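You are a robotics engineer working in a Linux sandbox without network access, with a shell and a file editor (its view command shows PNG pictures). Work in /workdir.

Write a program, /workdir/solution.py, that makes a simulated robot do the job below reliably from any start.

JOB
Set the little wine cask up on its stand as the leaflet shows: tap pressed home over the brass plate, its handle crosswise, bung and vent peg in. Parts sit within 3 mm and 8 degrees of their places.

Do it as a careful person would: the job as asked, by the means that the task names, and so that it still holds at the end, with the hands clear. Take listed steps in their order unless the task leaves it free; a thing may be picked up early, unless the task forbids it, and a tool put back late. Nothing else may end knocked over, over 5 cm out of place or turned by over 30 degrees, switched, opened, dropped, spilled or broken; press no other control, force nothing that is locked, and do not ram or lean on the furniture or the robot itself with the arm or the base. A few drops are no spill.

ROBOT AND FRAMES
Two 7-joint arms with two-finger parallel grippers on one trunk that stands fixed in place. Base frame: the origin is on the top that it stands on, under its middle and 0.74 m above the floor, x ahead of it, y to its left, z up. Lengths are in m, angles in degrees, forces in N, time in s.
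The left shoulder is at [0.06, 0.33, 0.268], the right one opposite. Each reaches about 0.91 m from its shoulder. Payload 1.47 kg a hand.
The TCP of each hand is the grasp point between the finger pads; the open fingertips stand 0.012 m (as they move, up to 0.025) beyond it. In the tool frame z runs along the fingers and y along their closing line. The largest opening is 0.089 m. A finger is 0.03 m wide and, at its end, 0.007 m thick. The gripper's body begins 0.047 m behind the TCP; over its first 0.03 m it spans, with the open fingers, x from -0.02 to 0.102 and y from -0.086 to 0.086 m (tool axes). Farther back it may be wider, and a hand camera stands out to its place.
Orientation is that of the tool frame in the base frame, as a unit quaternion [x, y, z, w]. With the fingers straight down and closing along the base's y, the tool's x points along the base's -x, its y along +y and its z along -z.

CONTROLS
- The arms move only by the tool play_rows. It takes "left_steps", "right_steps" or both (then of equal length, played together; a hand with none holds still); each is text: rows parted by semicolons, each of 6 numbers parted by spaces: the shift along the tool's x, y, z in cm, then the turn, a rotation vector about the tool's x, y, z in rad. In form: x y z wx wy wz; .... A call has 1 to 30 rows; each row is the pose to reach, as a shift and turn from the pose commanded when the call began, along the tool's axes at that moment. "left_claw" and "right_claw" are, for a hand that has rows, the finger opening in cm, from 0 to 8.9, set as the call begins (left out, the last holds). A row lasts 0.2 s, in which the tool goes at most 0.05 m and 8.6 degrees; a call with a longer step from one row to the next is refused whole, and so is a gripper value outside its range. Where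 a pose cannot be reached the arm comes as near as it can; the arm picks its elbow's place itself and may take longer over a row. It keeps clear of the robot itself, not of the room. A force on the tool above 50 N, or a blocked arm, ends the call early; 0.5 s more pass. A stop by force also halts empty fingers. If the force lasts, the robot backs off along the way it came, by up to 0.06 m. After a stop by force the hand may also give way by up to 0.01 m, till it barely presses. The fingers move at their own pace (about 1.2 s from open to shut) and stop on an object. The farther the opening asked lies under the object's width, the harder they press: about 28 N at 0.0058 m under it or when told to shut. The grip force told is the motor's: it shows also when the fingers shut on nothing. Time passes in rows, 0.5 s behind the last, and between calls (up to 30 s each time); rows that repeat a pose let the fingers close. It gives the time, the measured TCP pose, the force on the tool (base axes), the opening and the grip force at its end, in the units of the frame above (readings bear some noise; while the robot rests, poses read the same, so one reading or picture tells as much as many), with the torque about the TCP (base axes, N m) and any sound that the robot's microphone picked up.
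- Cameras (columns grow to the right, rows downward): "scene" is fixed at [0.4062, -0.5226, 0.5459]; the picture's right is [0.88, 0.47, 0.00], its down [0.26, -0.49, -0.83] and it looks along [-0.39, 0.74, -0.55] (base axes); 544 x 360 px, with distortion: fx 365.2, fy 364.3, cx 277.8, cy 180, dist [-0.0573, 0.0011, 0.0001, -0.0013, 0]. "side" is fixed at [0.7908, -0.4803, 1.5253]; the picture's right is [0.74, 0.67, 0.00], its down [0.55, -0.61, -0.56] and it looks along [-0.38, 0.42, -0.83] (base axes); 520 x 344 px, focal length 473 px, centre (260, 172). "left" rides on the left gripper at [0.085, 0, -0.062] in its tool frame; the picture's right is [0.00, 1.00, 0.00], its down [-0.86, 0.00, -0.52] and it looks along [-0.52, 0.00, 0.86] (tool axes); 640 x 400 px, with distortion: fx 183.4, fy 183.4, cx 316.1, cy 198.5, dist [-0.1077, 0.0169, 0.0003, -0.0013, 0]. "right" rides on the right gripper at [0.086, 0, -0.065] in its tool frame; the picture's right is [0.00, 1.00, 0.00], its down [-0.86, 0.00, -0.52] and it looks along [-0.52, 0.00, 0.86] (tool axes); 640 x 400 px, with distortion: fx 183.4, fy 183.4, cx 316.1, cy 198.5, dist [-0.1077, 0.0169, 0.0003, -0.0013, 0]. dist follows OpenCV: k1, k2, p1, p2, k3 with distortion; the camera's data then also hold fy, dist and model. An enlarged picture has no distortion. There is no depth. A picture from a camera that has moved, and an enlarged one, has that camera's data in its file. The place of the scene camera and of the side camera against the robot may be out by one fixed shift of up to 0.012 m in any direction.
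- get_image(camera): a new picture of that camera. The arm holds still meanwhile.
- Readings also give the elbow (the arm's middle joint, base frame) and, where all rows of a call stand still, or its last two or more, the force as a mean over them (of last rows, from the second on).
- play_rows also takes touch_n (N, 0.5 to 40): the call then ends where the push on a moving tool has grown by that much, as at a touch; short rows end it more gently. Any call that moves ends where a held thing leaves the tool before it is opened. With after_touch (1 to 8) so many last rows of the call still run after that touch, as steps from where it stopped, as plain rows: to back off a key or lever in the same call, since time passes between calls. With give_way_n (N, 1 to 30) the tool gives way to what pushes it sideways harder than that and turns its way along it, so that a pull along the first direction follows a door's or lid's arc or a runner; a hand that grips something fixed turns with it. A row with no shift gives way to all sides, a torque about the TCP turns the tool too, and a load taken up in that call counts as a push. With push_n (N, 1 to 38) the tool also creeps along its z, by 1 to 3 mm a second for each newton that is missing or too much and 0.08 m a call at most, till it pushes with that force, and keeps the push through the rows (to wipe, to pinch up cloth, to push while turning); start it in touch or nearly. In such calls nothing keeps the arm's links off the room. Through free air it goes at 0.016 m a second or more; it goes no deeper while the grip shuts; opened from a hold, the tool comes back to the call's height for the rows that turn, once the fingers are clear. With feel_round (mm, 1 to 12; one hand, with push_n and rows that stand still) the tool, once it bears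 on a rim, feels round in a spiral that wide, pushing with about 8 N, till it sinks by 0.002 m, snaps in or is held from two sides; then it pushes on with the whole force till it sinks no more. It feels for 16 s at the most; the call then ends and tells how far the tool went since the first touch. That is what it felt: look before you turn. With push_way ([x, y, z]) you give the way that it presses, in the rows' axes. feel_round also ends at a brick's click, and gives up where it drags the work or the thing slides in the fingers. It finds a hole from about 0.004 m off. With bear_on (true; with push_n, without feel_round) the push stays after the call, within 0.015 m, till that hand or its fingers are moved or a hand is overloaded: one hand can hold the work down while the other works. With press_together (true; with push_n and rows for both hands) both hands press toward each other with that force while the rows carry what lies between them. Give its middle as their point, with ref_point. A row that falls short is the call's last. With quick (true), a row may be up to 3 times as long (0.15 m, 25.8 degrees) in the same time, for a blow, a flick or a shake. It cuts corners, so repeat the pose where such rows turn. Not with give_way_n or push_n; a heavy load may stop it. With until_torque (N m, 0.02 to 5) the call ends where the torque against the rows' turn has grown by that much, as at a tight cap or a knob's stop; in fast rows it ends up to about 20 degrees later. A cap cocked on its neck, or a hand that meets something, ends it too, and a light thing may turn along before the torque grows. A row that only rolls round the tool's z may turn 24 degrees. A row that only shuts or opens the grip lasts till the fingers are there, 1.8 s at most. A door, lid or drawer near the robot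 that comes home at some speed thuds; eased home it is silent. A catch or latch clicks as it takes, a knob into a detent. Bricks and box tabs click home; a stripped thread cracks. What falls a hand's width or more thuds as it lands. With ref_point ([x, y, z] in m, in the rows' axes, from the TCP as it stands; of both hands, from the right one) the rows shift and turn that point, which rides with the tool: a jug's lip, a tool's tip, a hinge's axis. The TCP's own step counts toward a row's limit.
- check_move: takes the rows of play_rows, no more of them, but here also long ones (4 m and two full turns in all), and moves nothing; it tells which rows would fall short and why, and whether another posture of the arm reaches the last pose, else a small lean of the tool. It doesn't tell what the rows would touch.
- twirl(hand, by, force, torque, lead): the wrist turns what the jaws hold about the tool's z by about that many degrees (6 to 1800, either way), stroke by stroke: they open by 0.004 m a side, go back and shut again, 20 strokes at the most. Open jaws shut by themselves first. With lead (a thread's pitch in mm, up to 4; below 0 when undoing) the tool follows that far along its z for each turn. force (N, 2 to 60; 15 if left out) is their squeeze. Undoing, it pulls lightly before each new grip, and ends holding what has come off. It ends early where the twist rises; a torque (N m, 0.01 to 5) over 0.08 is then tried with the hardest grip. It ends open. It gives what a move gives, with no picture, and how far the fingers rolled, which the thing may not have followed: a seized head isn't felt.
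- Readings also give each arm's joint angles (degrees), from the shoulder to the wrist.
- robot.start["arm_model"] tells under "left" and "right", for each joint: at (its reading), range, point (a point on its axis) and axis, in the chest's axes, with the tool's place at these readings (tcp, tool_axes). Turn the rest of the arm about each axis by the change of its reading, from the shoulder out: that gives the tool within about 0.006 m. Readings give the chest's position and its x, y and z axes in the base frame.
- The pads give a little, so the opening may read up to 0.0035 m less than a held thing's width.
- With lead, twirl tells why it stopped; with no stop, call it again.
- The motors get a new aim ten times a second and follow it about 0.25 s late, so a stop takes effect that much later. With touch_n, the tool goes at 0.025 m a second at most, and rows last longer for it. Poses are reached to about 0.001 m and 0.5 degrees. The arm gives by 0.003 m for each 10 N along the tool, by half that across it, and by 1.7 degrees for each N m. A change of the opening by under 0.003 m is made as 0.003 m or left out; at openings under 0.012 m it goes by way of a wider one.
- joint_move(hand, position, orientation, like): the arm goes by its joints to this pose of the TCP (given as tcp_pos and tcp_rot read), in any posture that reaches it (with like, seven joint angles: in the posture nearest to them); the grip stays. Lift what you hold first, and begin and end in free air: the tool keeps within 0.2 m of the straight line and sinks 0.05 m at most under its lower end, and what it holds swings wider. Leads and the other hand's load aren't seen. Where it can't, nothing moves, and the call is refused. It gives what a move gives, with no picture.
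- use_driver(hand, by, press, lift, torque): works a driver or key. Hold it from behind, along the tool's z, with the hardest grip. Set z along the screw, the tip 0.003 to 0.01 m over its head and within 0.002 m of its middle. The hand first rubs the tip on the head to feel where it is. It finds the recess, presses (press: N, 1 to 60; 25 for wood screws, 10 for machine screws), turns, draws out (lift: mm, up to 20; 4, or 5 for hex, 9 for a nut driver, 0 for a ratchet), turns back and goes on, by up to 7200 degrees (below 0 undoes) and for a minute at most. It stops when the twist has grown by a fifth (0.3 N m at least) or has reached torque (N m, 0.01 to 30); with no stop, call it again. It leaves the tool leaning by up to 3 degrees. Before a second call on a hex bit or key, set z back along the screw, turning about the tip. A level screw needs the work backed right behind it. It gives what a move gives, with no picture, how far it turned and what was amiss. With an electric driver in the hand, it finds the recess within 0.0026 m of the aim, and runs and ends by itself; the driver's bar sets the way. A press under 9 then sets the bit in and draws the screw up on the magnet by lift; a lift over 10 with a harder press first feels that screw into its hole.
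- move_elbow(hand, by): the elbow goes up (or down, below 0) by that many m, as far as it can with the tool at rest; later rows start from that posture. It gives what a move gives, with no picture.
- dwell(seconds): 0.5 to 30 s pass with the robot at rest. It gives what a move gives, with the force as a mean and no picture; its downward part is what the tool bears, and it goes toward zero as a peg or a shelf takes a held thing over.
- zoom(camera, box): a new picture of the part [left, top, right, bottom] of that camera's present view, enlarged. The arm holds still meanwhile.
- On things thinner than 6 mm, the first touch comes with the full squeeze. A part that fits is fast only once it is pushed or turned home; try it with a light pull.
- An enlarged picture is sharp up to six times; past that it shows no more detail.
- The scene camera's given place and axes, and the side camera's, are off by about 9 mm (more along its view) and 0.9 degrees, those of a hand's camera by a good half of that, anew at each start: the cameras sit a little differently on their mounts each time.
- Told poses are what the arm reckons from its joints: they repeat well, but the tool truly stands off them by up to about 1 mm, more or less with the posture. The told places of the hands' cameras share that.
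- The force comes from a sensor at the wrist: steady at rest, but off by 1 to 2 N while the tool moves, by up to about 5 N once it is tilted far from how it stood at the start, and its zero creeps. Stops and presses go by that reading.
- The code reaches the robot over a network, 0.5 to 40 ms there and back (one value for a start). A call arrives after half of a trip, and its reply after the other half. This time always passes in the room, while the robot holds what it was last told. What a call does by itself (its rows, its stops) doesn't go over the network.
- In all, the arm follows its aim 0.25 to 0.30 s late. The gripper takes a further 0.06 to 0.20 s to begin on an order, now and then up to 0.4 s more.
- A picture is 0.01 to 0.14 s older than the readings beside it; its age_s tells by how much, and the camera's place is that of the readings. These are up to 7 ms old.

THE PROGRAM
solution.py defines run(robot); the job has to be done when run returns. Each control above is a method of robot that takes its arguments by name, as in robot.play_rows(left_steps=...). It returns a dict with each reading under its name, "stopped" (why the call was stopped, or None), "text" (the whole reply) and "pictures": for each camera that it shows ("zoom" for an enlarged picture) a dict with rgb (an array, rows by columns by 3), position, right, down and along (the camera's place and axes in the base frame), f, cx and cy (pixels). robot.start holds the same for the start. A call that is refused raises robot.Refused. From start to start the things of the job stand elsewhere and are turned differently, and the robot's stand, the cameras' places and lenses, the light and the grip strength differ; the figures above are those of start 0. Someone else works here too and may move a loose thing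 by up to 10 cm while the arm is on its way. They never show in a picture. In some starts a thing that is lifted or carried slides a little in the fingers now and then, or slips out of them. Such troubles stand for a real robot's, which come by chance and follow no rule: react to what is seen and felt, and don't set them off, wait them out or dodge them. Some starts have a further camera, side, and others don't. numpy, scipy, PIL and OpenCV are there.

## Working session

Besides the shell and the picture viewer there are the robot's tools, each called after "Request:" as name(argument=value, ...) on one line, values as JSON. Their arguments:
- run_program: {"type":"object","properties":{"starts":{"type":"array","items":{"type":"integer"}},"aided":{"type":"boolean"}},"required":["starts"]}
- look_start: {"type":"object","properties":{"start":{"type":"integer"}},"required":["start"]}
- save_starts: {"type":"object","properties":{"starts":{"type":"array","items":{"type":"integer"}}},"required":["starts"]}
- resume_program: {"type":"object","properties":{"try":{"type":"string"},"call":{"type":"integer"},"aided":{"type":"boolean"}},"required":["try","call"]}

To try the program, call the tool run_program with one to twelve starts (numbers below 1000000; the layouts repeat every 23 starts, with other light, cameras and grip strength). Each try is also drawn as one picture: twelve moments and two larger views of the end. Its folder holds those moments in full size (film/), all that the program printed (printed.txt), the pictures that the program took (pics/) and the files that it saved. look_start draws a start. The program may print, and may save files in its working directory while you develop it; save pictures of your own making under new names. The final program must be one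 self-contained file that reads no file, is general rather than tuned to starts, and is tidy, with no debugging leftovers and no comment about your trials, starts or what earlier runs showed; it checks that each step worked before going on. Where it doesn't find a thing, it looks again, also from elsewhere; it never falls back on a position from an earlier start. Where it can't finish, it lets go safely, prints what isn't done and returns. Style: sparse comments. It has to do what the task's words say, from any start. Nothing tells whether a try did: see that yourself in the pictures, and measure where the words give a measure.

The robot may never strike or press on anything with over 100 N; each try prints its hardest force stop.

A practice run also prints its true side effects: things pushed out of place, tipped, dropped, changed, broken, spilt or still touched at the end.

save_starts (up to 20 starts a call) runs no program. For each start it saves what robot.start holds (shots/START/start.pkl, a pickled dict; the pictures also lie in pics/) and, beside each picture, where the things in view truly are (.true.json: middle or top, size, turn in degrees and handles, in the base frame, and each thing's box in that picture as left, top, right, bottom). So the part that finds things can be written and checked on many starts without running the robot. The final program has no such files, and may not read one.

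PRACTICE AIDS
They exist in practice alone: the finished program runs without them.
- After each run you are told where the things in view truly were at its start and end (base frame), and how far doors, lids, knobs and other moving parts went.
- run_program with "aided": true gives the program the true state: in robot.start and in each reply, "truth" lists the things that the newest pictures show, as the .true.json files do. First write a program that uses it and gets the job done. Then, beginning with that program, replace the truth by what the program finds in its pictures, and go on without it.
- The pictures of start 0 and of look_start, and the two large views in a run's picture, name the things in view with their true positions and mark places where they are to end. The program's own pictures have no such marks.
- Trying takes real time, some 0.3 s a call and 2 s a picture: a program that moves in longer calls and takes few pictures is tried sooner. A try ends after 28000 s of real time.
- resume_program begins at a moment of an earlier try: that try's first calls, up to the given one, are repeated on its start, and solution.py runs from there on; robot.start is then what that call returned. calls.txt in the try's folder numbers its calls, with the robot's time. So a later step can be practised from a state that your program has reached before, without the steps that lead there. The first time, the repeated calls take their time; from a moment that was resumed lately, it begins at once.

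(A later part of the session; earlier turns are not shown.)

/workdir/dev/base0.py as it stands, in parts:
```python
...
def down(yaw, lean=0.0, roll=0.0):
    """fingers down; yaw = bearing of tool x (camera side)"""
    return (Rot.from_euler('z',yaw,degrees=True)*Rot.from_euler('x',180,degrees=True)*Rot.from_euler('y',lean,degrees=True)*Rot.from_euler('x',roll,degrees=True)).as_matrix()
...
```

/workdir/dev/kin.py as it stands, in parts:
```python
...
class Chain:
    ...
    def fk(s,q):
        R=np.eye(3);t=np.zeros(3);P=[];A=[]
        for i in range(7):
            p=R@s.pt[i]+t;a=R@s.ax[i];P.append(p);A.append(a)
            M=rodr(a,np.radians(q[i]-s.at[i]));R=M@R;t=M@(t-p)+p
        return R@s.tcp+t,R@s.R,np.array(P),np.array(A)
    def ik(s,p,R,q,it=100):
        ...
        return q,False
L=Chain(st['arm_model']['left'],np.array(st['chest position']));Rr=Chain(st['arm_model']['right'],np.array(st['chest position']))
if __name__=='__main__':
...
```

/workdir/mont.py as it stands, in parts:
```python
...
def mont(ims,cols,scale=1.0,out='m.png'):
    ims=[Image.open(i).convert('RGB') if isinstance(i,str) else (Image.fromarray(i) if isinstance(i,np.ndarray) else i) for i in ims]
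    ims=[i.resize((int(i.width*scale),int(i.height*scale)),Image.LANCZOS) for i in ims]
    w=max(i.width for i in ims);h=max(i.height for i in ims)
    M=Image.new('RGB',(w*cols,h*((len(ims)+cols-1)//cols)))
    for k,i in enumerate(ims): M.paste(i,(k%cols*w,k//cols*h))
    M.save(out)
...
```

View /workdir/m.png

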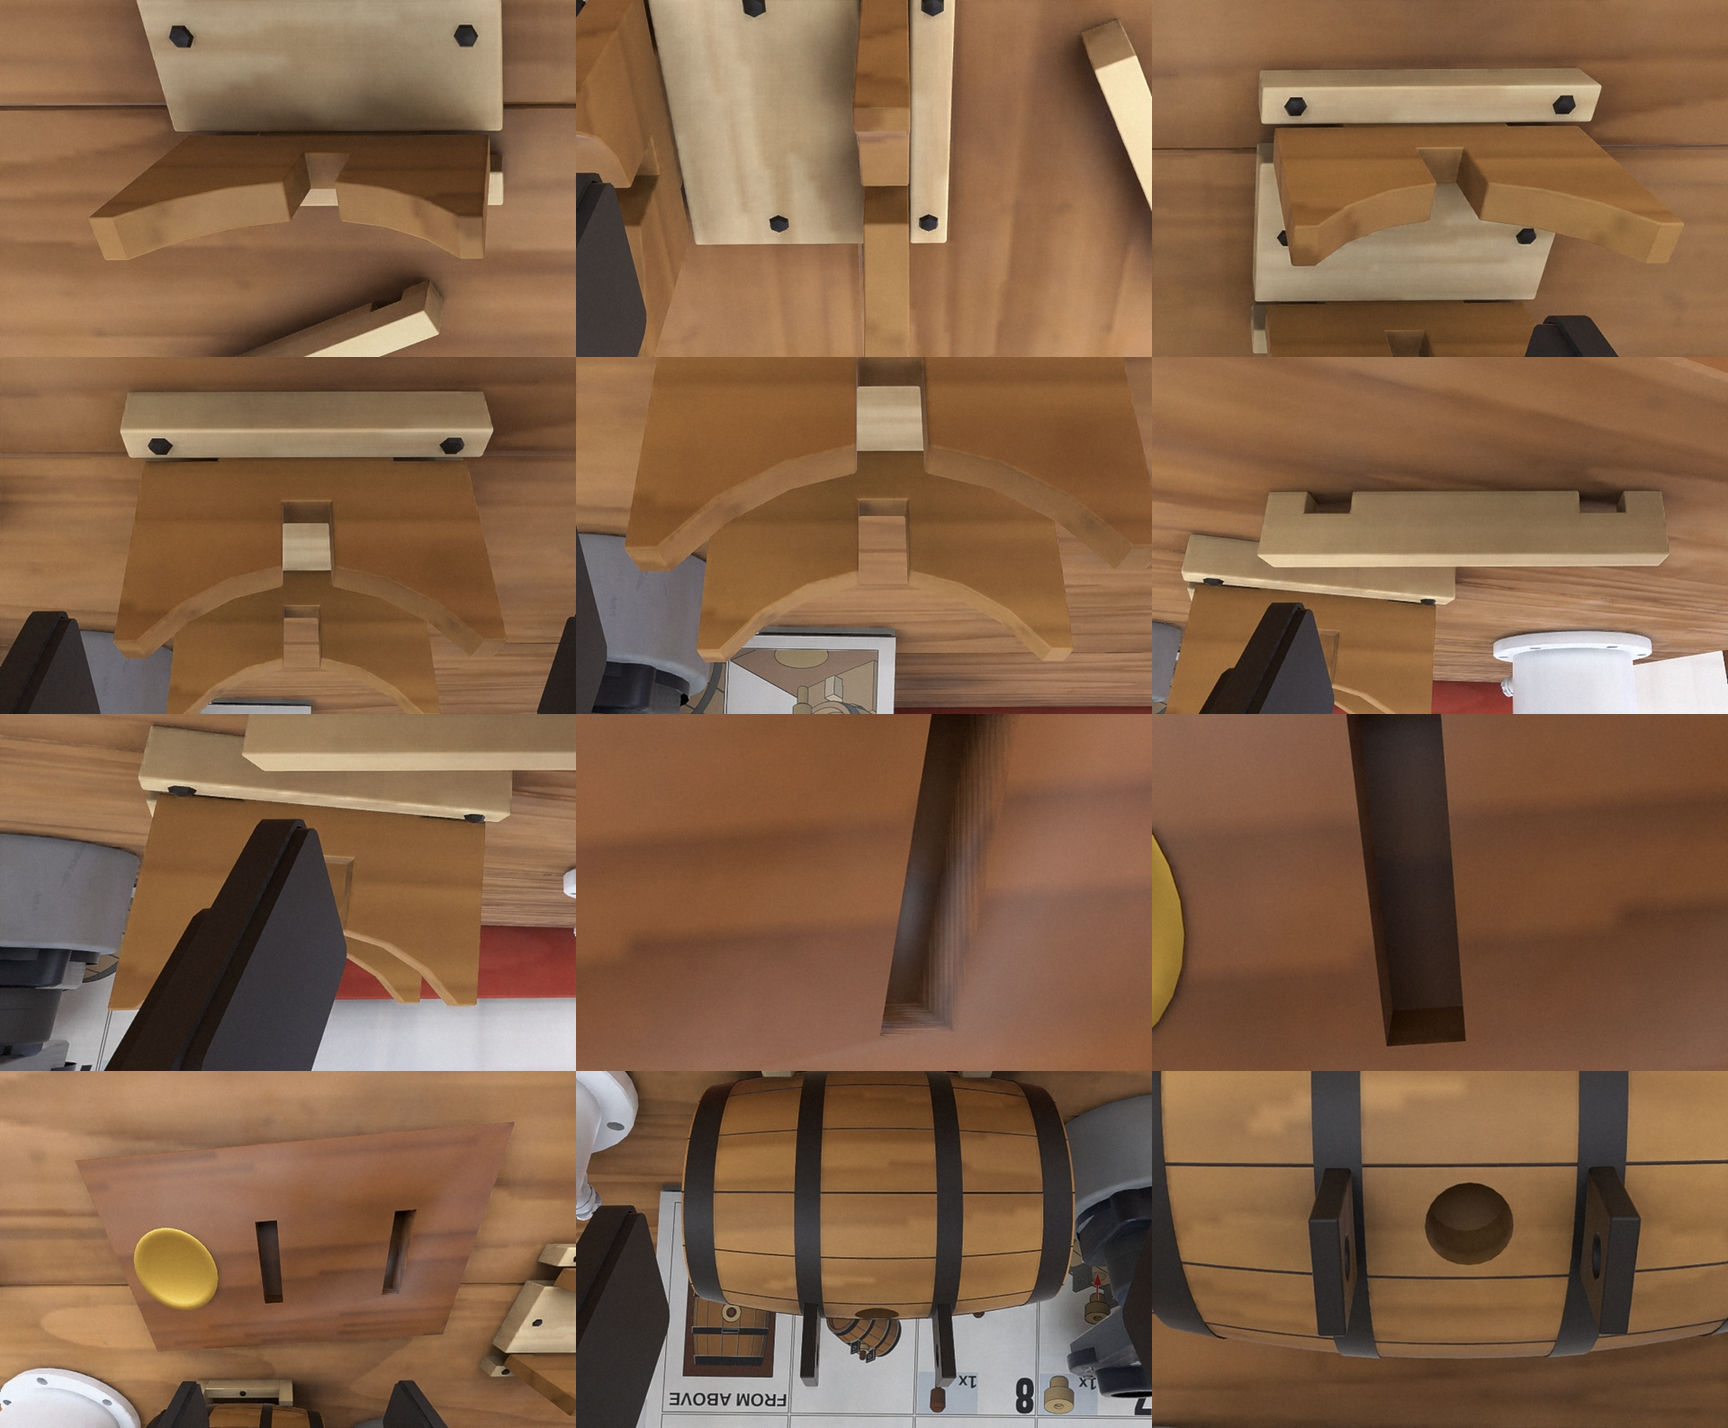

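```bash
cd /workdir
cat > dev/vis0.py <<'E'
import numpy as np, cv2, json, glob, os
from scipy.spatial.transform import Rotation as Rot
np.set_printoptions(precision=4,suppress=True,linewidth=150)
def load(f):
    d=json.load(open(f[:-4]+'.json')); d['rgb']=cv2.imread(f)[:,:,::-1].copy(); d['file']=f; return d
def T_of(R=None,p=(0,0,0)):
    T=np.eye(4); T[:3,3]=p
    if R is not None: T[:3,:3]=R
    return T
def twist(v): return T_of(Rot.from_rotvec(v[3:6]).as_matrix(),v[:3])
def flat(x,y,yaw,z=0.0): return T_of(Rot.from_euler('z',yaw,degrees=True).as_matrix(),(x,y,z))
def app(T,X): return X@T[:3,:3].T+T[:3,3]
class V:
    def __init__(s,p,he=np.zeros(6)):
        s.rgb=p['rgb']; s.f=np.array([p['f'],p.get('fy',p['f'])]); s.c=np.array([p['cx'],p['cy']])-0.5
        s.k=np.array(p.get('dist',np.zeros(5)),float)
        s.told=T_of(Rot.from_matrix(np.array([p['right'],p['down'],p['along']]).T).as_matrix(),p['position'])
        s.T=s.told@twist(he); s.img=cv2.GaussianBlur(s.rgb.astype(np.float32),(0,0),0.7)
    def pix(s,C):
        z=np.maximum(C[...,2],1e-4);x,y=C[...,0]/z,C[...,1]/z;r=x*x+y*y;k=s.k
        g=1+k[0]*r+k[1]*r*r
        return np.stack([x*g+2*k[2]*x*y+k[3]*(r+2*x*x),y*g+k[2]*(r+2*y*y)+2*k[3]*x*y],-1)*s.f+s.c
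    def proj(s,X): return s.pix(app(np.linalg.inv(s.T),np.asarray(X,float)))
    def ray(s,uv):
        K=np.array([[s.f[0],0,s.c[0]],[0,s.f[1],s.c[1]],[0,0,1]])
        n=cv2.undistortPoints(np.array(uv,float).reshape(-1,1,2),K,s.k)[:,0]
        return np.c_[n,np.ones(len(n))]@s.T[:3,:3].T
    def ortho(s,T,xr,yr,res=0.0001,grid=True):
        xs=np.arange(xr[0],xr[1],res); ys=np.arange(yr[1],yr[0],-res)
        X,Y=np.meshgrid(xs,ys); uv=s.proj(app(T,np.stack([X,Y,0*X],-1))).astype(np.float32)
        im=cv2.remap(s.rgb,uv[...,0],uv[...,1],cv2.INTER_CUBIC)
        if grid:
            g=np.clip((im.astype(float)-np.percentile(im,1))*255/(np.percentile(im,99.5)-np.percentile(im,1)),0,255).astype(np.uint8); im=g.copy()
            step=grid if grid is not True else 5
            for m in range(int(np.ceil(xr[0]*1000/step))*step,int(xr[1]*1000)+1,step):
                u=int(round((m/1000-xr[0])/res)); 
                if u<im.shape[1]:
                    im[::4,u]=(0,255,255)
                    if m%(2*step)==0: cv2.putText(im,str(m),(u+2,12),0,0.4,(0,255,0),1)
            for m in range(int(np.ceil(yr[0]*1000/step))*step,int(yr[1]*1000)+1,step):
                v=int(round((yr[1]-m/1000)/res))
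                if v<im.shape[0]:
                    im[v,::4]=(0,255,255)
                    if m%(2*step)==0: cv2.putText(im,str(m),(2,v-2),0,0.4,(0,255,0),1)
        return im
def profiles(v,uv,n,rad,along=(-3,-1.5,0,1.5,3)):
    s=np.arange(-rad-3,rad+3.01,0.5 if rad<8 else 1.0); t=np.c_[-n[:,1],n[:,0]]; st=s[1]-s[0]
    P=0
    for a in along:
        q=(uv[:,None]+s[None,:,None]*n[:,None]+a*t[:,None]).astype(np.float32)
        P=P+cv2.remap(v.img,q[...,0],q[...,1],cv2.INTER_LINEAR,borderMode=cv2.BORDER_REPLICATE)/len(along)
    k=int(round(1/st)); g=np.linalg.norm(P[:,2*k:]-P[:,:-2*k],axis=2)
    return s[k:-k],g
def fit(views,func,x0,sig,rads=(20,12,8,5,3,3),verbose=True):
    """func(x,i)->(cam pts, cam tangents)"""
    x=np.array(x0,float); sig=np.array(sig,float)
    for rad in rads:
        obs=[]
        for i,v in enumerate(views):
            C,Tn=func(x,i); uv=v.pix(C); t=v.pix(C+1e-4*Tn)-uv; t/=np.linalg.norm(t,axis=1)[:,None]+1e-12
            n=np.c_[-t[:,1],t[:,0]]; H,W=v.rgb.shape[:2]
            ok=(C[:,2]>0.02)&(uv[:,0]>4)&(uv[:,0]<W-5)&(uv[:,1]>4)&(uv[:,1]<H-5)&(np.hypot(C[:,0],C[:,1])<2.2*C[:,2])
            if not ok.any(): obs.append(None); continue
            r=max(2,rad*min(1,v.f[0]/600))
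            s,g=profiles(v,uv[ok],n[ok],r)
            sc=np.sqrt(g)*np.exp(-0.5*(s/r)**2); sc[:,[0,-1]]=0
            sc[:,1:-1]*=(g[:,1:-1]>=g[:,:-2])&(g[:,1:-1]>=g[:,2:])
            j=np.clip(sc.argmax(1),1,len(s)-2); I=np.arange(len(j)); a,b,c=g[I,j-1],g[I,j],g[I,j+1]
            d=s[j]+(s[1]-s[0])*np.clip(0.5*(a-c)/np.minimum(a-2*b+c,-1e-6),-1,1)
            obs.append((ok,uv[ok]+d[:,None]*n[ok],n[ok],np.clip(b/12,0,1),r))
        def res(x):
            return np.concatenate([((views[i].pix(func(x,i)[0][o[0]])-o[1])*o[2]).sum(1) for i,o in enumerate(obs) if o])
        w0=np.concatenate([o[3] for o in obs if o]); rr=np.concatenate([o[3]*0+o[4] for o in obs if o])
        for _ in range(4):
            r=res(x); J=np.array([(res(x+np.eye(len(x))[k]*sig[k]*1e-3)-r)/1e-3 for k in range(len(x))]).T
            w=w0/(1+(r/(rr/4))**2)**1.5
            A=J.T@(J*w[:,None])+np.eye(len(x)); x=x-sig*np.linalg.solve(A,J.T@(w*r)+(x-x0)/sig)
    r=res(x)
    if verbose: print('n',len(r),'med',np.median(abs(r)).round(2),'inl',(abs(r)<1).mean().round(2))
    return x
def poly(P,n=12,close=True):
    P=np.array(P,float); Q=np.roll(P,-1,0)
    if not close: P,Q=P[:-1],Q[:-1]
    t=((np.arange(n)+0.5)/n)[None,:,None]*0.9+0.05
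    X=(P[:,None]*(1-t)+Q[:,None]*t).reshape(-1,3); D=np.repeat(Q-P,n,0)
    return X,D/np.linalg.norm(D,axis=1)[:,None]
def rect(cx,cy,a,b,z,n=12): return poly([[cx-a,cy-b,z],[cx+a,cy-b,z],[cx+a,cy+b,z],[cx-a,cy+b,z]],n)
def circ(c,r,n=32,u=(1,0,0),w=(0,1,0)):
    a=(np.arange(n)+0.5)*2*np.pi/n; u=np.array(u,float);w=np.array(w,float)
    return np.array(c)+r*(np.cos(a)[:,None]*u+np.sin(a)[:,None]*w),-np.sin(a)[:,None]*u+np.cos(a)[:,None]*w
def cat(*L): return np.vstack([l[0] for l in L]),np.vstack([l[1] for l in L])
def draw(v,C,sc=1):
    im=cv2.resize(v.rgb,None,fx=sc,fy=sc,interpolation=cv2.INTER_CUBIC)
    for u in v.pix(C[C[:,2]>0.01]):
        if abs(u).max()<5000: cv2.circle(im,tuple(int(round(((a+0.5)*sc-0.5)*16)) for a in u),14,(0,255,0),-1,cv2.LINE_AA,4)
    return im
E
cat > dev/g1.py <<'E'
import sys; sys.path.insert(0,'/workdir')
from vis0 import *; from mont import mont
d='/workdir/runs/006_start6/pics/'
fs=sorted(glob.glob(d+'*right.png'))[1:14]
print([os.path.basename(f) for f in fs])
views=[V(load(f)) for f in fs]
def model(g): return cat(rect(0,0,.11,.06,.02,25))
def func(x,i):
    T=np.linalg.inv(views[i].told@twist(x[:6]))@flat(*x[6:9]); X,D=model(x[9:])
    return app(T,X),D@T[:3,:3].T
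x=fit(views,func,[0]*6+[.22,.105,94],[.005]*3+[.01]*3+[.002,.002,1],rads=(30,24,20,12,8,5,3,3))
print(x)
v=V(load(d+'055_zoom.png'),x[:6])
mont([v.ortho(flat(*x[6:9],0.02),(-.12,.12),(-.07,.07),0.00016)],1,1,'/workdir/m.png')
np.save('he006.npy',x)
E
cd dev; python3 g1.py
```

```text
['002_right.png', '008_right.png', '013_right.png', '019_right.png', '023_right.png', '030_right.png', '034_right.png', '041_right.png', '045_right.png', '051_right.png', '057_right.png', '061_right.png', '064_right.png']
n 1030 med 0.27 inl 0.92
[-0.0065  0.0018 -0.0011  0.0032  0.0034  0.0022  0.2198  0.1057 93.912 ]
```

View /workdir/m.png

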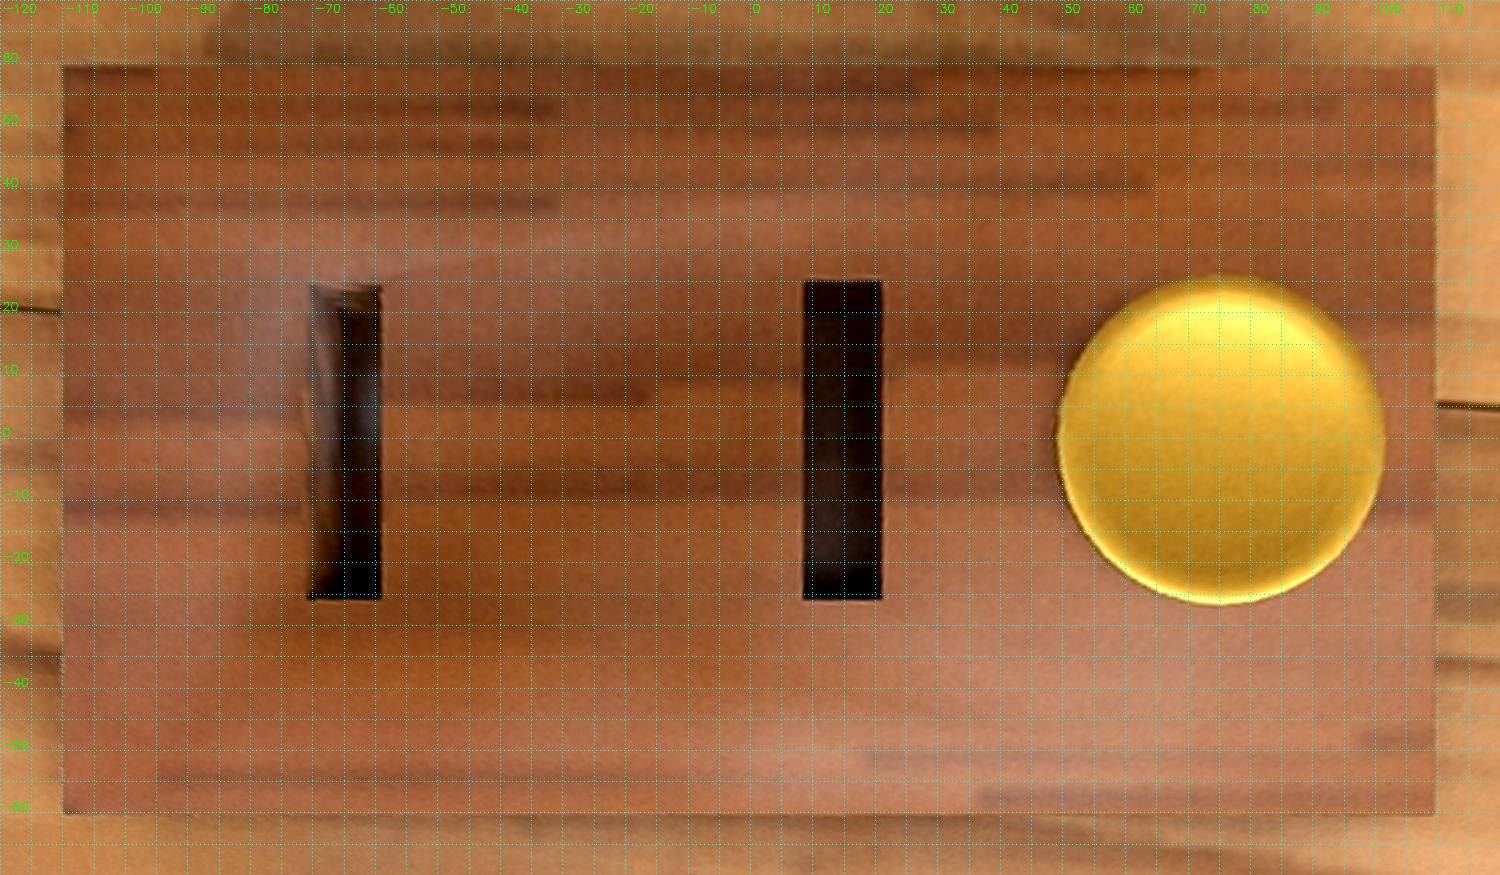

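```bash
cd /workdir; cat > dev/g2.py <<'E'
import sys; sys.path.insert(0,'/workdir')
from vis0 import *; from mont import mont
d='/workdir/runs/006_start6/pics/'
x0=np.load('he006.npy')
for f in ('006','010','017','021','027','032','038','055','052','053'):
    views=[V(load(d+f+'_zoom.png'),x0[:6])]
    def model(g): return cat(rect(-.065,0,g[0],g[1],.02,14),rect(.015,0,g[0],g[1],.02,14),rect(0,0,.11,.06,.02,25),circ((.075,0,.0205),g[2]))
    def func(x,i):
        T=np.linalg.inv(views[i].T)@flat(*x[:3]); X,D=model(x[3:])
        return app(T,X),D@T[:3,:3].T
    x=fit(views,func,list(x0[6:9])+[.0063,.0254,.026],[.002,.002,1,.001,.001,.001],rads=(12,8,5,3,3))
    print(f,(x*1000).round(2))
he=x0[:6]
def face(x,y,yaw,off):
    R=Rot.from_euler('z',yaw,degrees=True).as_matrix(); u=R[:,0]; w=np.array([0,0,1.]); n=np.cross(u,w)
    return T_of(np.c_[u,w,n],np.array([x,y,0])+n*off)
a=V(load(d+'042_zoom.png'),he).ortho(face(.21,-.12,90,.006),(-.06,.06),(0,.075),0.0001)
b=V(load(d+'046_zoom.png'),he).ortho(face(.297,-.148,115,.006),(-.06,.06),(-.003,.025),0.0001)
Image=__import__('PIL.Image').Image
cv2.imwrite('/workdir/m.png',np.vstack([a[:,:1200],b[:,:1200]])[:,:,::-1])
E
cd dev; python3 g2.py
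```

```text
n 195 med 0.27 inl 0.89
006 [  219.88   105.62 93821.48     6.32    25.42    25.33]
n 146 med 0.3 inl 0.9
010 [  219.86   105.66 93939.22     6.32    25.48    26.  ]
n 104 med 0.12 inl 0.99
017 [  219.91   105.64 93846.65     6.33    25.11    26.  ]
n 148 med 0.24 inl 0.93
021 [  219.62   105.56 93756.53     6.35    25.52    25.7 ]
n 199 med 0.17 inl 0.94
027 [  219.84   105.87 93900.87     6.32    25.5     25.45]
n 212 med 0.28 inl 0.78
032 [  219.84   105.57 93915.61     6.32    25.65    26.58]
n 176 med 0.46 inl 0.9
038 [  220.     105.76 93810.04     6.36    25.33    25.1 ]
n 244 med 0.21 inl 0.86
055 [  220.2    105.45 93825.53     6.28    25.48    25.87]
n 42 med 0.16 inl 0.74
052 [  220.88   105.61 93868.82     6.1     25.13    26.  ]
n 48 med 0.05 inl 1.0
053 [  220.08   105.45 93841.1      6.38    25.35    25.71]
```

View /workdir/m.png

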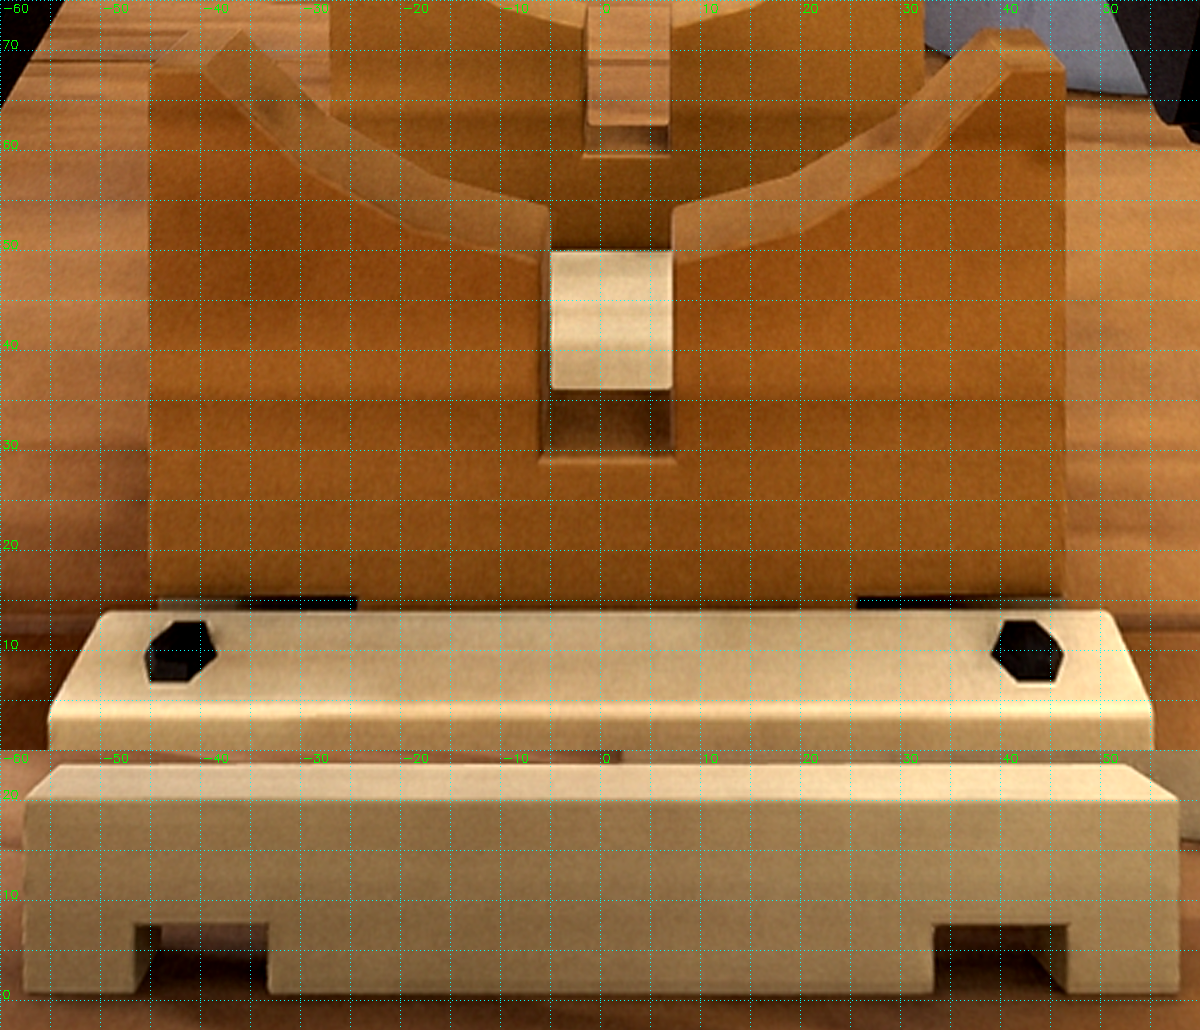

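```bash
cd /workdir; cat > dev/g3.py <<'E'
import sys; sys.path.insert(0,'/workdir')
from vis0 import *; from mont import mont
d='/workdir/runs/006_start6/pics/'
he=np.load('he006.npy')[:6]
def face(x,y,yaw,off):
    R=Rot.from_euler('z',yaw,degrees=True).as_matrix(); u=R[:,0]; w=np.array([0,0,1.]); n=np.cross(u,w)
    return T_of(np.c_[u,w,n],np.array([x,y,0])+n*off)
a=V(load(d+'058_zoom.png'),he).ortho(face(.06,.15,90,.0),(-.08,.08),(0.04,.145),0.00016)
b=V(load(d+'066_zoom.png'),he).ortho(flat(.06,.15,90,.133),(-.04,.04),(-.02,.02),0.00012)
c=V(load(d+'066_zoom.png'),he).ortho(flat(.06,.15,90,.111),(-.04,.04),(-.02,.02),0.00012)
e=np.vstack([b,c]); e=np.pad(e,((0,max(0,a.shape[0]-e.shape[0])),(0,0),(0,0)))[:a.shape[0]]
cv2.imwrite('/workdir/m.png',np.hstack([a,e])[:,:,::-1])
E
cd dev; python3 g3.py
```

```text
(no output)
```

View /workdir/m.png

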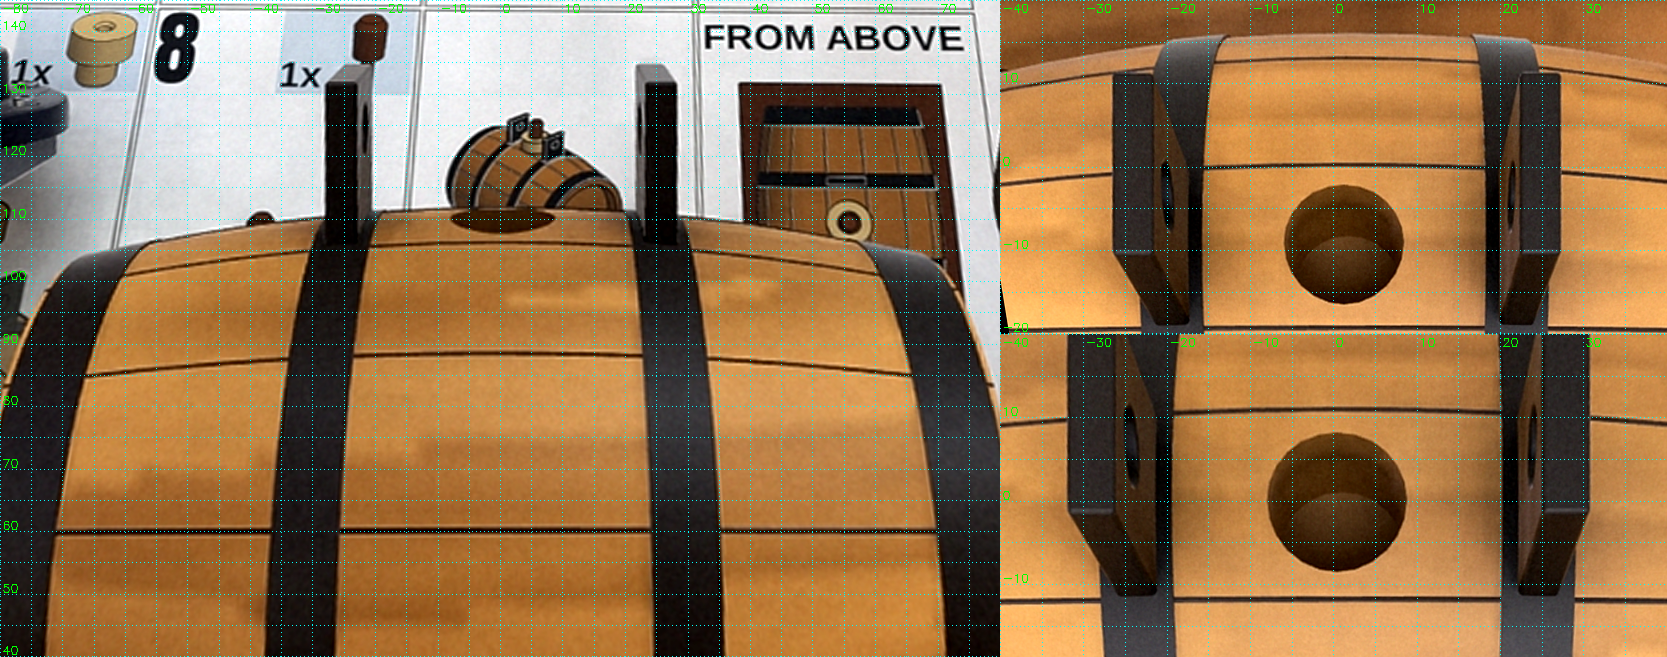

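```bash
cd /workdir; cat > dev/k2.py <<'E'
from kin import *
np.set_printoptions(precision=3,suppress=True,linewidth=150)
def body(C,q):
    x,R,P,A=C.fk(q)
    sh=P[0]; el=P[3]; wr=P[4]; fa=(wr-el); a5=A[4]*np.sign(A[4]@fa); f0=wr-a5*0.3425
    up=P[2]
    t=np.linspace(0,1,8)[:,None]
    fore=f0+t*(wr-f0); fl=P[6]
    hand=np.array([wr+(x-R[:,2]*0.247-wr)*k for k in (0.5,1)]+[x-R[:,2]*d for d in (.2,.16,.12,.08)])
    knu=np.array([x-R[:,2]*d+R[:,1]*s*w for d,w in ((.06,.03),(.10,.02)) for s in(-1,1)])
    cam=np.array([x+R@np.array([.085,0,-.07])])
    return x,R,sh,up,el,fore,hand,knu,cam
def dcol(X,c,top):
    d=np.hypot(X[:,0]-c[0],X[:,1]-c[1]); return np.hypot(d,np.maximum(0,X[:,2]-top)).min()
def dseg(X,a,b):
    t=np.clip((X-a)@(b-a)/((b-a)@(b-a)),0,1); return np.linalg.norm(X-a-t[:,None]*(b-a),axis=1).min()
def clear(C,q):
    x,R,sh,up,el,fore,hand,knu,cam=body(C,q)
    own=min(dcol(fore[3:],sh,.268)-.05-.045,dcol(hand,sh,.268)-.05-.04,dcol(knu,sh,.268)-.047-.035,dcol(cam,sh,.268)-.047-.025)
    upper=min(dseg(hand,sh,up)-.09,dseg(fore[-2:],sh,up)-.09)
    pole=min(dcol(np.vstack([fore,hand,el[None],sh+np.linspace(0,1,5)[:,None]*(up-sh)]),(0,0),1)-.07,dcol(cam,(0,0),1)-.05)
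    return np.array([own,upper,pole])
def best(C,p,R,n=40,seed=0):
    rs=np.random.RandomState(seed);out=[]
    for k in range(n):
        q=C.rng[:,0]+rs.rand(7)*(C.rng[:,1]-C.rng[:,0]); q[3]=rs.uniform(60,175); q[1]=rs.uniform(-70,70)
        q,ok=C.ik(np.array(p),R,q,60)
        if ok:
            lim=np.minimum(q-C.rng[:,0],C.rng[:,1]-q).min()
            out.append((min(clear(C,q).min(),lim*0.004),q))
    out.sort(key=lambda a:-a[0]); return out
if __name__=='__main__':
    print(clear(Rr,[25.8,17.5,63.3,110.9,-17.6,62.1,82.5]),clear(Rr,[29.9,8.2,64.9,117.5,-8.9,59.2,99.3]))
    for lx in (0,15,30,45):
      for ly in (-15,0,15,30):
        R=Rot.from_euler('y',ly,degrees=True).as_matrix()@Rot.from_euler('x',-lx,degrees=True).as_matrix()@down(90)
        o=best(L,[.175,.365,.035],R)
        print(lx,ly,-R[:,2],*( [round(o[0][0],3),o[0][1].round(),clear(L,o[0][1])] if o else []))
E
cd dev; time python3 k2.py
```

```text
[0.286 0.264 0.065] [ 0.271  0.259 -0.005]
0 -15 [-0.259  0.     0.966] -0.028 [ 144.   29.  165.  181. -167.  -18. -153.] [-0.028 -0.028  0.181]
0 0 [-0.  0.  1.] 0.01 [ 17. -14. -25. 170. 165. -24. -84.] [0.01  0.031 0.265]
0 15 [0.259 0.    0.966] 0.025 [ 97. -20. -97. 160. 148. -38. -59.] [0.025 0.085 0.265]
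0 30 [0.5   0.    0.866] 0.042 [-70.  50.  74. 152. 131. -63. -36.] [0.042 0.129 0.265]
15 -15 [-0.25   0.259  0.933] 0.005 [  -8.   -9.  -68.  172. -157.  -24.  171.] [0.005 0.022 0.254]
15 0 [-0.     0.259  0.966] 0.017 [-130.   30.  103.  166.  150.  -32.  -87.] [0.017 0.06  0.265]
15 15 [0.25  0.259 0.933] 0.031 [-87.  20.  63. 154. 165. -37. -96.] [0.031 0.102 0.265]
15 30 [0.483 0.259 0.837] 0.046 [-73.  38.  59. 146. 151. -52. -71.] [0.046 0.138 0.265]
30 -15 [-0.224  0.5    0.837] 0.015 [  40.  -40. -102.  161.  158.  -33. -132.] [0.015 0.076 0.265]
30 0 [-0.     0.5    0.866] 0.025 [  11.   48.  -77.  164. -119.  -66.  139.] [0.025 0.096 0.265]
30 15 [0.224 0.5   0.837] 0.037 [ 67. -81. -95. 156. 123. -71. -52.] [0.037 0.122 0.265]
30 30 [0.433 0.5   0.75 ] 0.05 [-113.  -53.   91.  160.   52.   89.   17.] [0.05  0.134 0.121]
45 -15 [-0.183  0.707  0.683] 0.026 [ -19.   54.  -58.  157. -121.  -74.  117.] [0.026 0.119 0.265]
45 0 [-0.     0.707  0.707] 0.033 [-133.  -51.   89.  166.   60.   95.  -20.] [0.033 0.11  0.201]
45 15 [0.183 0.707 0.683] 0.042 [-115.   72.   72.  145.  138.  -64.  -79.] [0.042 0.147 0.265]
45 30 [0.354 0.707 0.612] 0.053 [ 34.  22. -73. 158.  34.  76.  27.] [0.053 0.146 0.238]
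real	0m8.526s
user	0m8.566s
sys	0m0.051s
```

```bash
cd /workdir
cat > dev/plan0.py <<'E'
from scipy.optimize import least_squares
def rodr(a,t):
    K=np.array([[0,-a[2],a[1]],[a[2],0,-a[0]],[-a[1],a[0],0]])
    return np.eye(3)+np.sin(t)*K+(1-np.cos(t))*K@K
class Chain:
    def __init__(s,m,chest):
        s.at=np.array(m['at']);s.rng=np.array(m['range']);s.pt=np.array(m['point'])+chest
        s.ax=np.array(m['axis']);s.ax/=np.linalg.norm(s.ax,axis=1)[:,None]
        s.tcp=np.array(m['tcp'])+chest; s.R=Rot.from_matrix(np.array(m['tool_axes']).T).as_matrix()
    def fk(s,q):
        R=np.eye(3);t=np.zeros(3);P=[];A=[]
        for i in range(7):
            p=R@s.pt[i]+t;a=R@s.ax[i];P.append(p);A.append(a)
            M=rodr(a,np.radians(q[i]-s.at[i]));R=M@R;t=M@(t-p)+p
        return R@s.tcp+t,R@s.R,np.array(P),np.array(A)
    def solve(s,p,R,ref,w=(0.2,0.3,1,0.2,0.5,0.2,0.02),seed=None):
        ref=np.array(ref,float);w=np.array(w)
        def res(q):
            x,Rx,P,A=s.fk(q)
            f0=P[4]-A[4]*np.sign(A[4]@(P[4]-P[3]))*0.3425
            pts=np.vstack([f0+np.linspace(0,1,7)[:,None]*(P[4]-f0),P[3],P[2]])
            pole=np.maximum(0,0.13-np.hypot(pts[:,0],pts[:,1]))
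            lim=np.maximum(0,14-np.minimum(q-s.rng[:,0],s.rng[:,1]-q))
            return np.r_[(x-p)*3000,Rot.from_matrix(R@Rx.T).as_rotvec()*1000,(q-ref)*w*0.02,pole*60,lim*0.2]
        r=least_squares(res,np.clip(ref if seed is None else seed,s.rng[:,0]+1,s.rng[:,1]-1),bounds=s.rng.T,x_scale=30,max_nfev=150)
        return r.x,np.linalg.norm(r.fun[:6])
E
cat > dev/k3.py <<'E'
from k2 import *
exec(open('plan0.py').read())
L=Chain(st['arm_model']['left'],np.array(st['chest position']));Rr=Chain(st['arm_model']['right'],np.array(st['chest position']))
import time
for ref in ([0,-10,-20,160,155,-35,-80],[0,-10,20,160,-155,-35,100],[30,20,-60,160,30,50,0],[-30,20,60,160,-30,50,0]):
  print('ref',ref)
  for p,yaw,lean in [((.175,.365,.05),90,18),((.225,.365,.05),90,18),((.175,.42,.055),90,15),((.175,.475,.045),90,0),((.225,.525,.05),90,0),((.2,.4,.2),90,10),((.169,.19,.09),115,18),((.197,.245,.09),103,18),((.275,.23,.09),62,18),((.17,.175,.09),84,18),((.26,.26,.09),92,18),((.16,.08,.19),84,0),((.21,.105,.19),115,0),((.23,.146,.19),62,0)]:
    q,e=L.solve(np.array(p),down(yaw,-lean),ref); print(p,yaw,lean,q.round(),round(e,2),clear(L,q))
print(down(90,-18))
E
cd dev; time python3 k3.py
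```

```text
ref [0, -10, -20, 160, 155, -35, -80]
(0.175, 0.365, 0.05) 90 18 [ 48. -41. -76. 165. 143. -40. -79.] 0.0 [0.019 0.063 0.265]
(0.225, 0.365, 0.05) 90 18 [ 66. -47. -82. 159. 136. -43. -65.] 0.01 [0.063 0.103 0.265]
(0.175, 0.42, 0.055) 90 15 [ 45. -45. -80. 160. 137. -48. -83.] 0.0 [0.054 0.094 0.265]
(0.175, 0.475, 0.045) 90 0 [  23.   -9.  -67.  157.  161.  -28. -117.] 0.01 [0.086 0.096 0.265]
(0.225, 0.525, 0.05) 90 0 [ 60. -33. -93. 148. 128. -43. -81.] 0.04 [0.155 0.157 0.265]
(0.2, 0.4, 0.2) 90 10 [ 30. -42. -43. 149. 161. -67. -87.] 0.0 [0.054 0.074 0.265]
(0.169, 0.19, 0.09) 115 18 [ 75. -37. -18. 171. 161. -28.   9.] 0.01 [0.009 0.029 0.175]
(0.197, 0.245, 0.09) 103 18 [ 62. -39. -40. 168. 161. -33. -36.] 0.0 [0.036 0.036 0.26 ]
(0.275, 0.23, 0.09) 62 18 [111. -53. -80. 147. 135. -53. -51.] 0.01 [0.127 0.155 0.265]
(0.17, 0.175, 0.09) 84 18 [ 91. -33. -43. 164. 161. -30. -30.] 0.0 [0.06  0.06  0.194]
(0.26, 0.26, 0.09) 92 18 [ 81. -33. -68. 154. 157. -36. -55.] 0.0 [0.095 0.108 0.265]
(0.16, 0.08, 0.19) 84 0 [142. -18. -62. 132. 161. -58.  -5.] 0.0 [0.126 0.179 0.088]
(0.21, 0.105, 0.19) 115 0 [131. -18. -63. 132. 161. -58.  14.] 0.01 [0.115 0.18  0.156]
(0.23, 0.146, 0.19) 62 0 [112. -20. -53. 135. 161. -58. -47.] 0.0 [0.14  0.16  0.195]
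ref [0, -10, 20, 160, -155, -35, 100]
(0.175, 0.365, 0.05) 90 18 [  40.   27. -101.  168. -132.  -48.  161.] 0.01 [0.019 0.063 0.224]
(0.225, 0.365, 0.05) 90 18 [  41.   40.  -91.  163. -119.  -60.  161.] 0.01 [0.063 0.102 0.22 ]
(0.175, 0.42, 0.055) 90 15 [  27.   26.  -95.  160. -137.  -47.  161.] 0.01 [0.054 0.094 0.251]
(0.175, 0.475, 0.045) 90 0 [  29.   56. -102.  167. -110.  -60.  134.] 0.06 [0.086 0.093 0.248]
(0.225, 0.525, 0.05) 90 0 [  21.   33.  -87.  148. -128.  -43.  162.] 0.01 [0.155 0.157 0.26 ]
(0.2, 0.4, 0.2) 90 10 [-126.  -58.   49.  154. -142.  -86.  164.] 0.02 [0.054 0.073 0.173]
(0.169, 0.19, 0.09) 115 18 [  33.  -32.   -2.  171. -161.  -28.  -49.] 0.01 [0.009 0.029 0.195]
(0.197, 0.245, 0.09) 103 18 [  -3.  -24.   -6.  169. -152.  -36. -108.] 0.01 [0.036 0.036 0.257]
(0.275, 0.23, 0.09) 62 18 [  81.   62.  -95.  153. -110.  -86.  173.] 0.06 [0.127 0.145 0.056]
(0.17, 0.175, 0.09) 84 18 [ -86.  -73.   78.  181. -102.  -95.  175.] 148.07 [ 0.03   0.033 -0.006]
(0.26, 0.26, 0.09) 92 18 [  71.   73.  -99.  167. -103.  -95.  175.] 57.6 [0.084 0.091 0.094]
(0.16, 0.08, 0.19) 84 0 [ 73. -40.  -4. 157.  -3.  62. 155.] 0.0 [0.126 0.148 0.109]
(0.21, 0.105, 0.19) 115 0 [ -18.  -18.   63.  132. -161.  -58.  -32.] 0.0 [0.115 0.18  0.133]
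(0.23, 0.146, 0.19) 62 0 [ -78.  -79.   56.  159. -122.  -95.  175.] 286.39 [ 0.089  0.099 -0.021]
ref [30, 20, -60, 160, 30, 50, 0]
(0.175, 0.365, 0.05) 90 18 [ -92. -116.   81.  181.   79.  134.   -4.] 4.38 [0.02  0.035 0.025]
(0.225, 0.365, 0.05) 90 18 [-54. -42.  34. 179.  47.  58.  29.] 0.04 [0.038 0.043 0.111]
(0.175, 0.42, 0.055) 90 15 [   0. -102.  -84.  176.  -69.  103.   90.] 0.03 [0.054 0.061 0.26 ]
(0.175, 0.475, 0.045) 90 0 [ 78. 104. -95. 178.  85. 104. -10.] 0.05 [0.044 0.049 0.059]
(0.225, 0.525, 0.05) 90 0 [  65.   64. -101.  165.   72.   67.   -9.] 0.0 [0.11  0.112 0.123]
(0.2, 0.4, 0.2) 90 10 [  9. -81. -34. 165. -24.  93.  91.] 0.0 [0.054 0.074 0.265]
(0.169, 0.19, 0.09) 115 18 [ 75. -37. -18. 171. 161. -28.  10.] 0.01 [0.009 0.029 0.175]
(0.197, 0.245, 0.09) 103 18 [ -48. -116.   57.  181.   72.  127.   62.] 73.04 [ 0.03   0.035 -0.001]
(0.275, 0.23, 0.09) 62 18 [ 59. -48. -59. 169. -30.  50.  96.] 0.01 [0.09  0.094 0.265]
(0.17, 0.175, 0.09) 84 18 [ -18. -116.   64.  181.   81.  123.   73.] 38.92 [0.03  0.035 0.11 ]
(0.26, 0.26, 0.09) 92 18 [-25. -54.  36. 177.  54.  64.  59.] 0.03 [0.05  0.054 0.126]
(0.16, 0.08, 0.19) 84 0 [ 167.   89. -126.  151.   57.  105.   95.] 0.03 [0.126 0.174 0.041]
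(0.21, 0.105, 0.19) 115 0 [ 41. -40.  14. 157.  10.  63. 162.] 0.01 [0.115 0.149 0.155]
(0.23, 0.146, 0.19) 62 0 [ 89. -55. -36. 158. -30.  73. 138.] 0.0 [0.14  0.144 0.202]
ref [-30, 20, 60, 160, -30, 50, 0]
(0.175, 0.365, 0.05) 90 18 [ -92. -116.   81.  181.   79.  134.   -4.] 4.38 [0.02  0.035 0.025]
(0.225, 0.365, 0.05) 90 18 [-67. -50.  51. 178.  57.  68.  21.] 0.04 [0.046 0.051 0.057]
(0.175, 0.42, 0.055) 90 15 [-72. -48.  32. 181.  38.  62.  14.] 0.06 [0.031 0.036 0.053]
(0.175, 0.475, 0.045) 90 0 [-87. -57.  61. 181.  61.  57.   2.] 0.17 [0.03  0.035 0.025]
(0.225, 0.525, 0.05) 90 0 [-97. -31.  59. 169.  46.  38.   9.] 0.01 [0.092 0.095 0.125]
(0.2, 0.4, 0.2) 90 10 [-55. -67.  12. 165.  18.  90.  38.] 0.0 [0.054 0.074 0.059]
(0.169, 0.19, 0.09) 115 18 [  -9. -116.   61.  181.   75.  113.  111.] 124.59 [0.03  0.035 0.136]
(0.197, 0.245, 0.09) 103 18 [ -48. -116.   57.  181.   72.  127.   62.] 73.04 [ 0.03   0.035 -0.001]
(0.275, 0.23, 0.09) 62 18 [-29. -39.  44. 167.  49.  63.  37.] 0.0 [0.102 0.105 0.122]
(0.17, 0.175, 0.09) 84 18 [ -18. -116.   64.  181.   81.  123.   73.] 38.92 [0.03  0.035 0.11 ]
(0.26, 0.26, 0.09) 92 18 [-38. -63.  49. 176.  63.  76.  52.] 0.03 [0.057 0.061 0.058]
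(0.16, 0.08, 0.19) 84 0 [ 22. -52.  41. 155.  33.  72. 122.] 0.0 [0.126 0.156 0.092]
(0.21, 0.105, 0.19) 115 0 [ 10. -52.  40. 155.  32.  72. 142.] 0.0 [0.115 0.156 0.12 ]
(0.23, 0.146, 0.19) 62 0 [  2. -57.  39. 158.  33.  75.  78.] 0.0 [0.14  0.145 0.135]
[[ 0.     1.     0.   ]
 [ 0.951 -0.    -0.309]
 [-0.309  0.    -0.951]]
real	0m7.913s
user	0m7.419s
sys	0m0.234s
```

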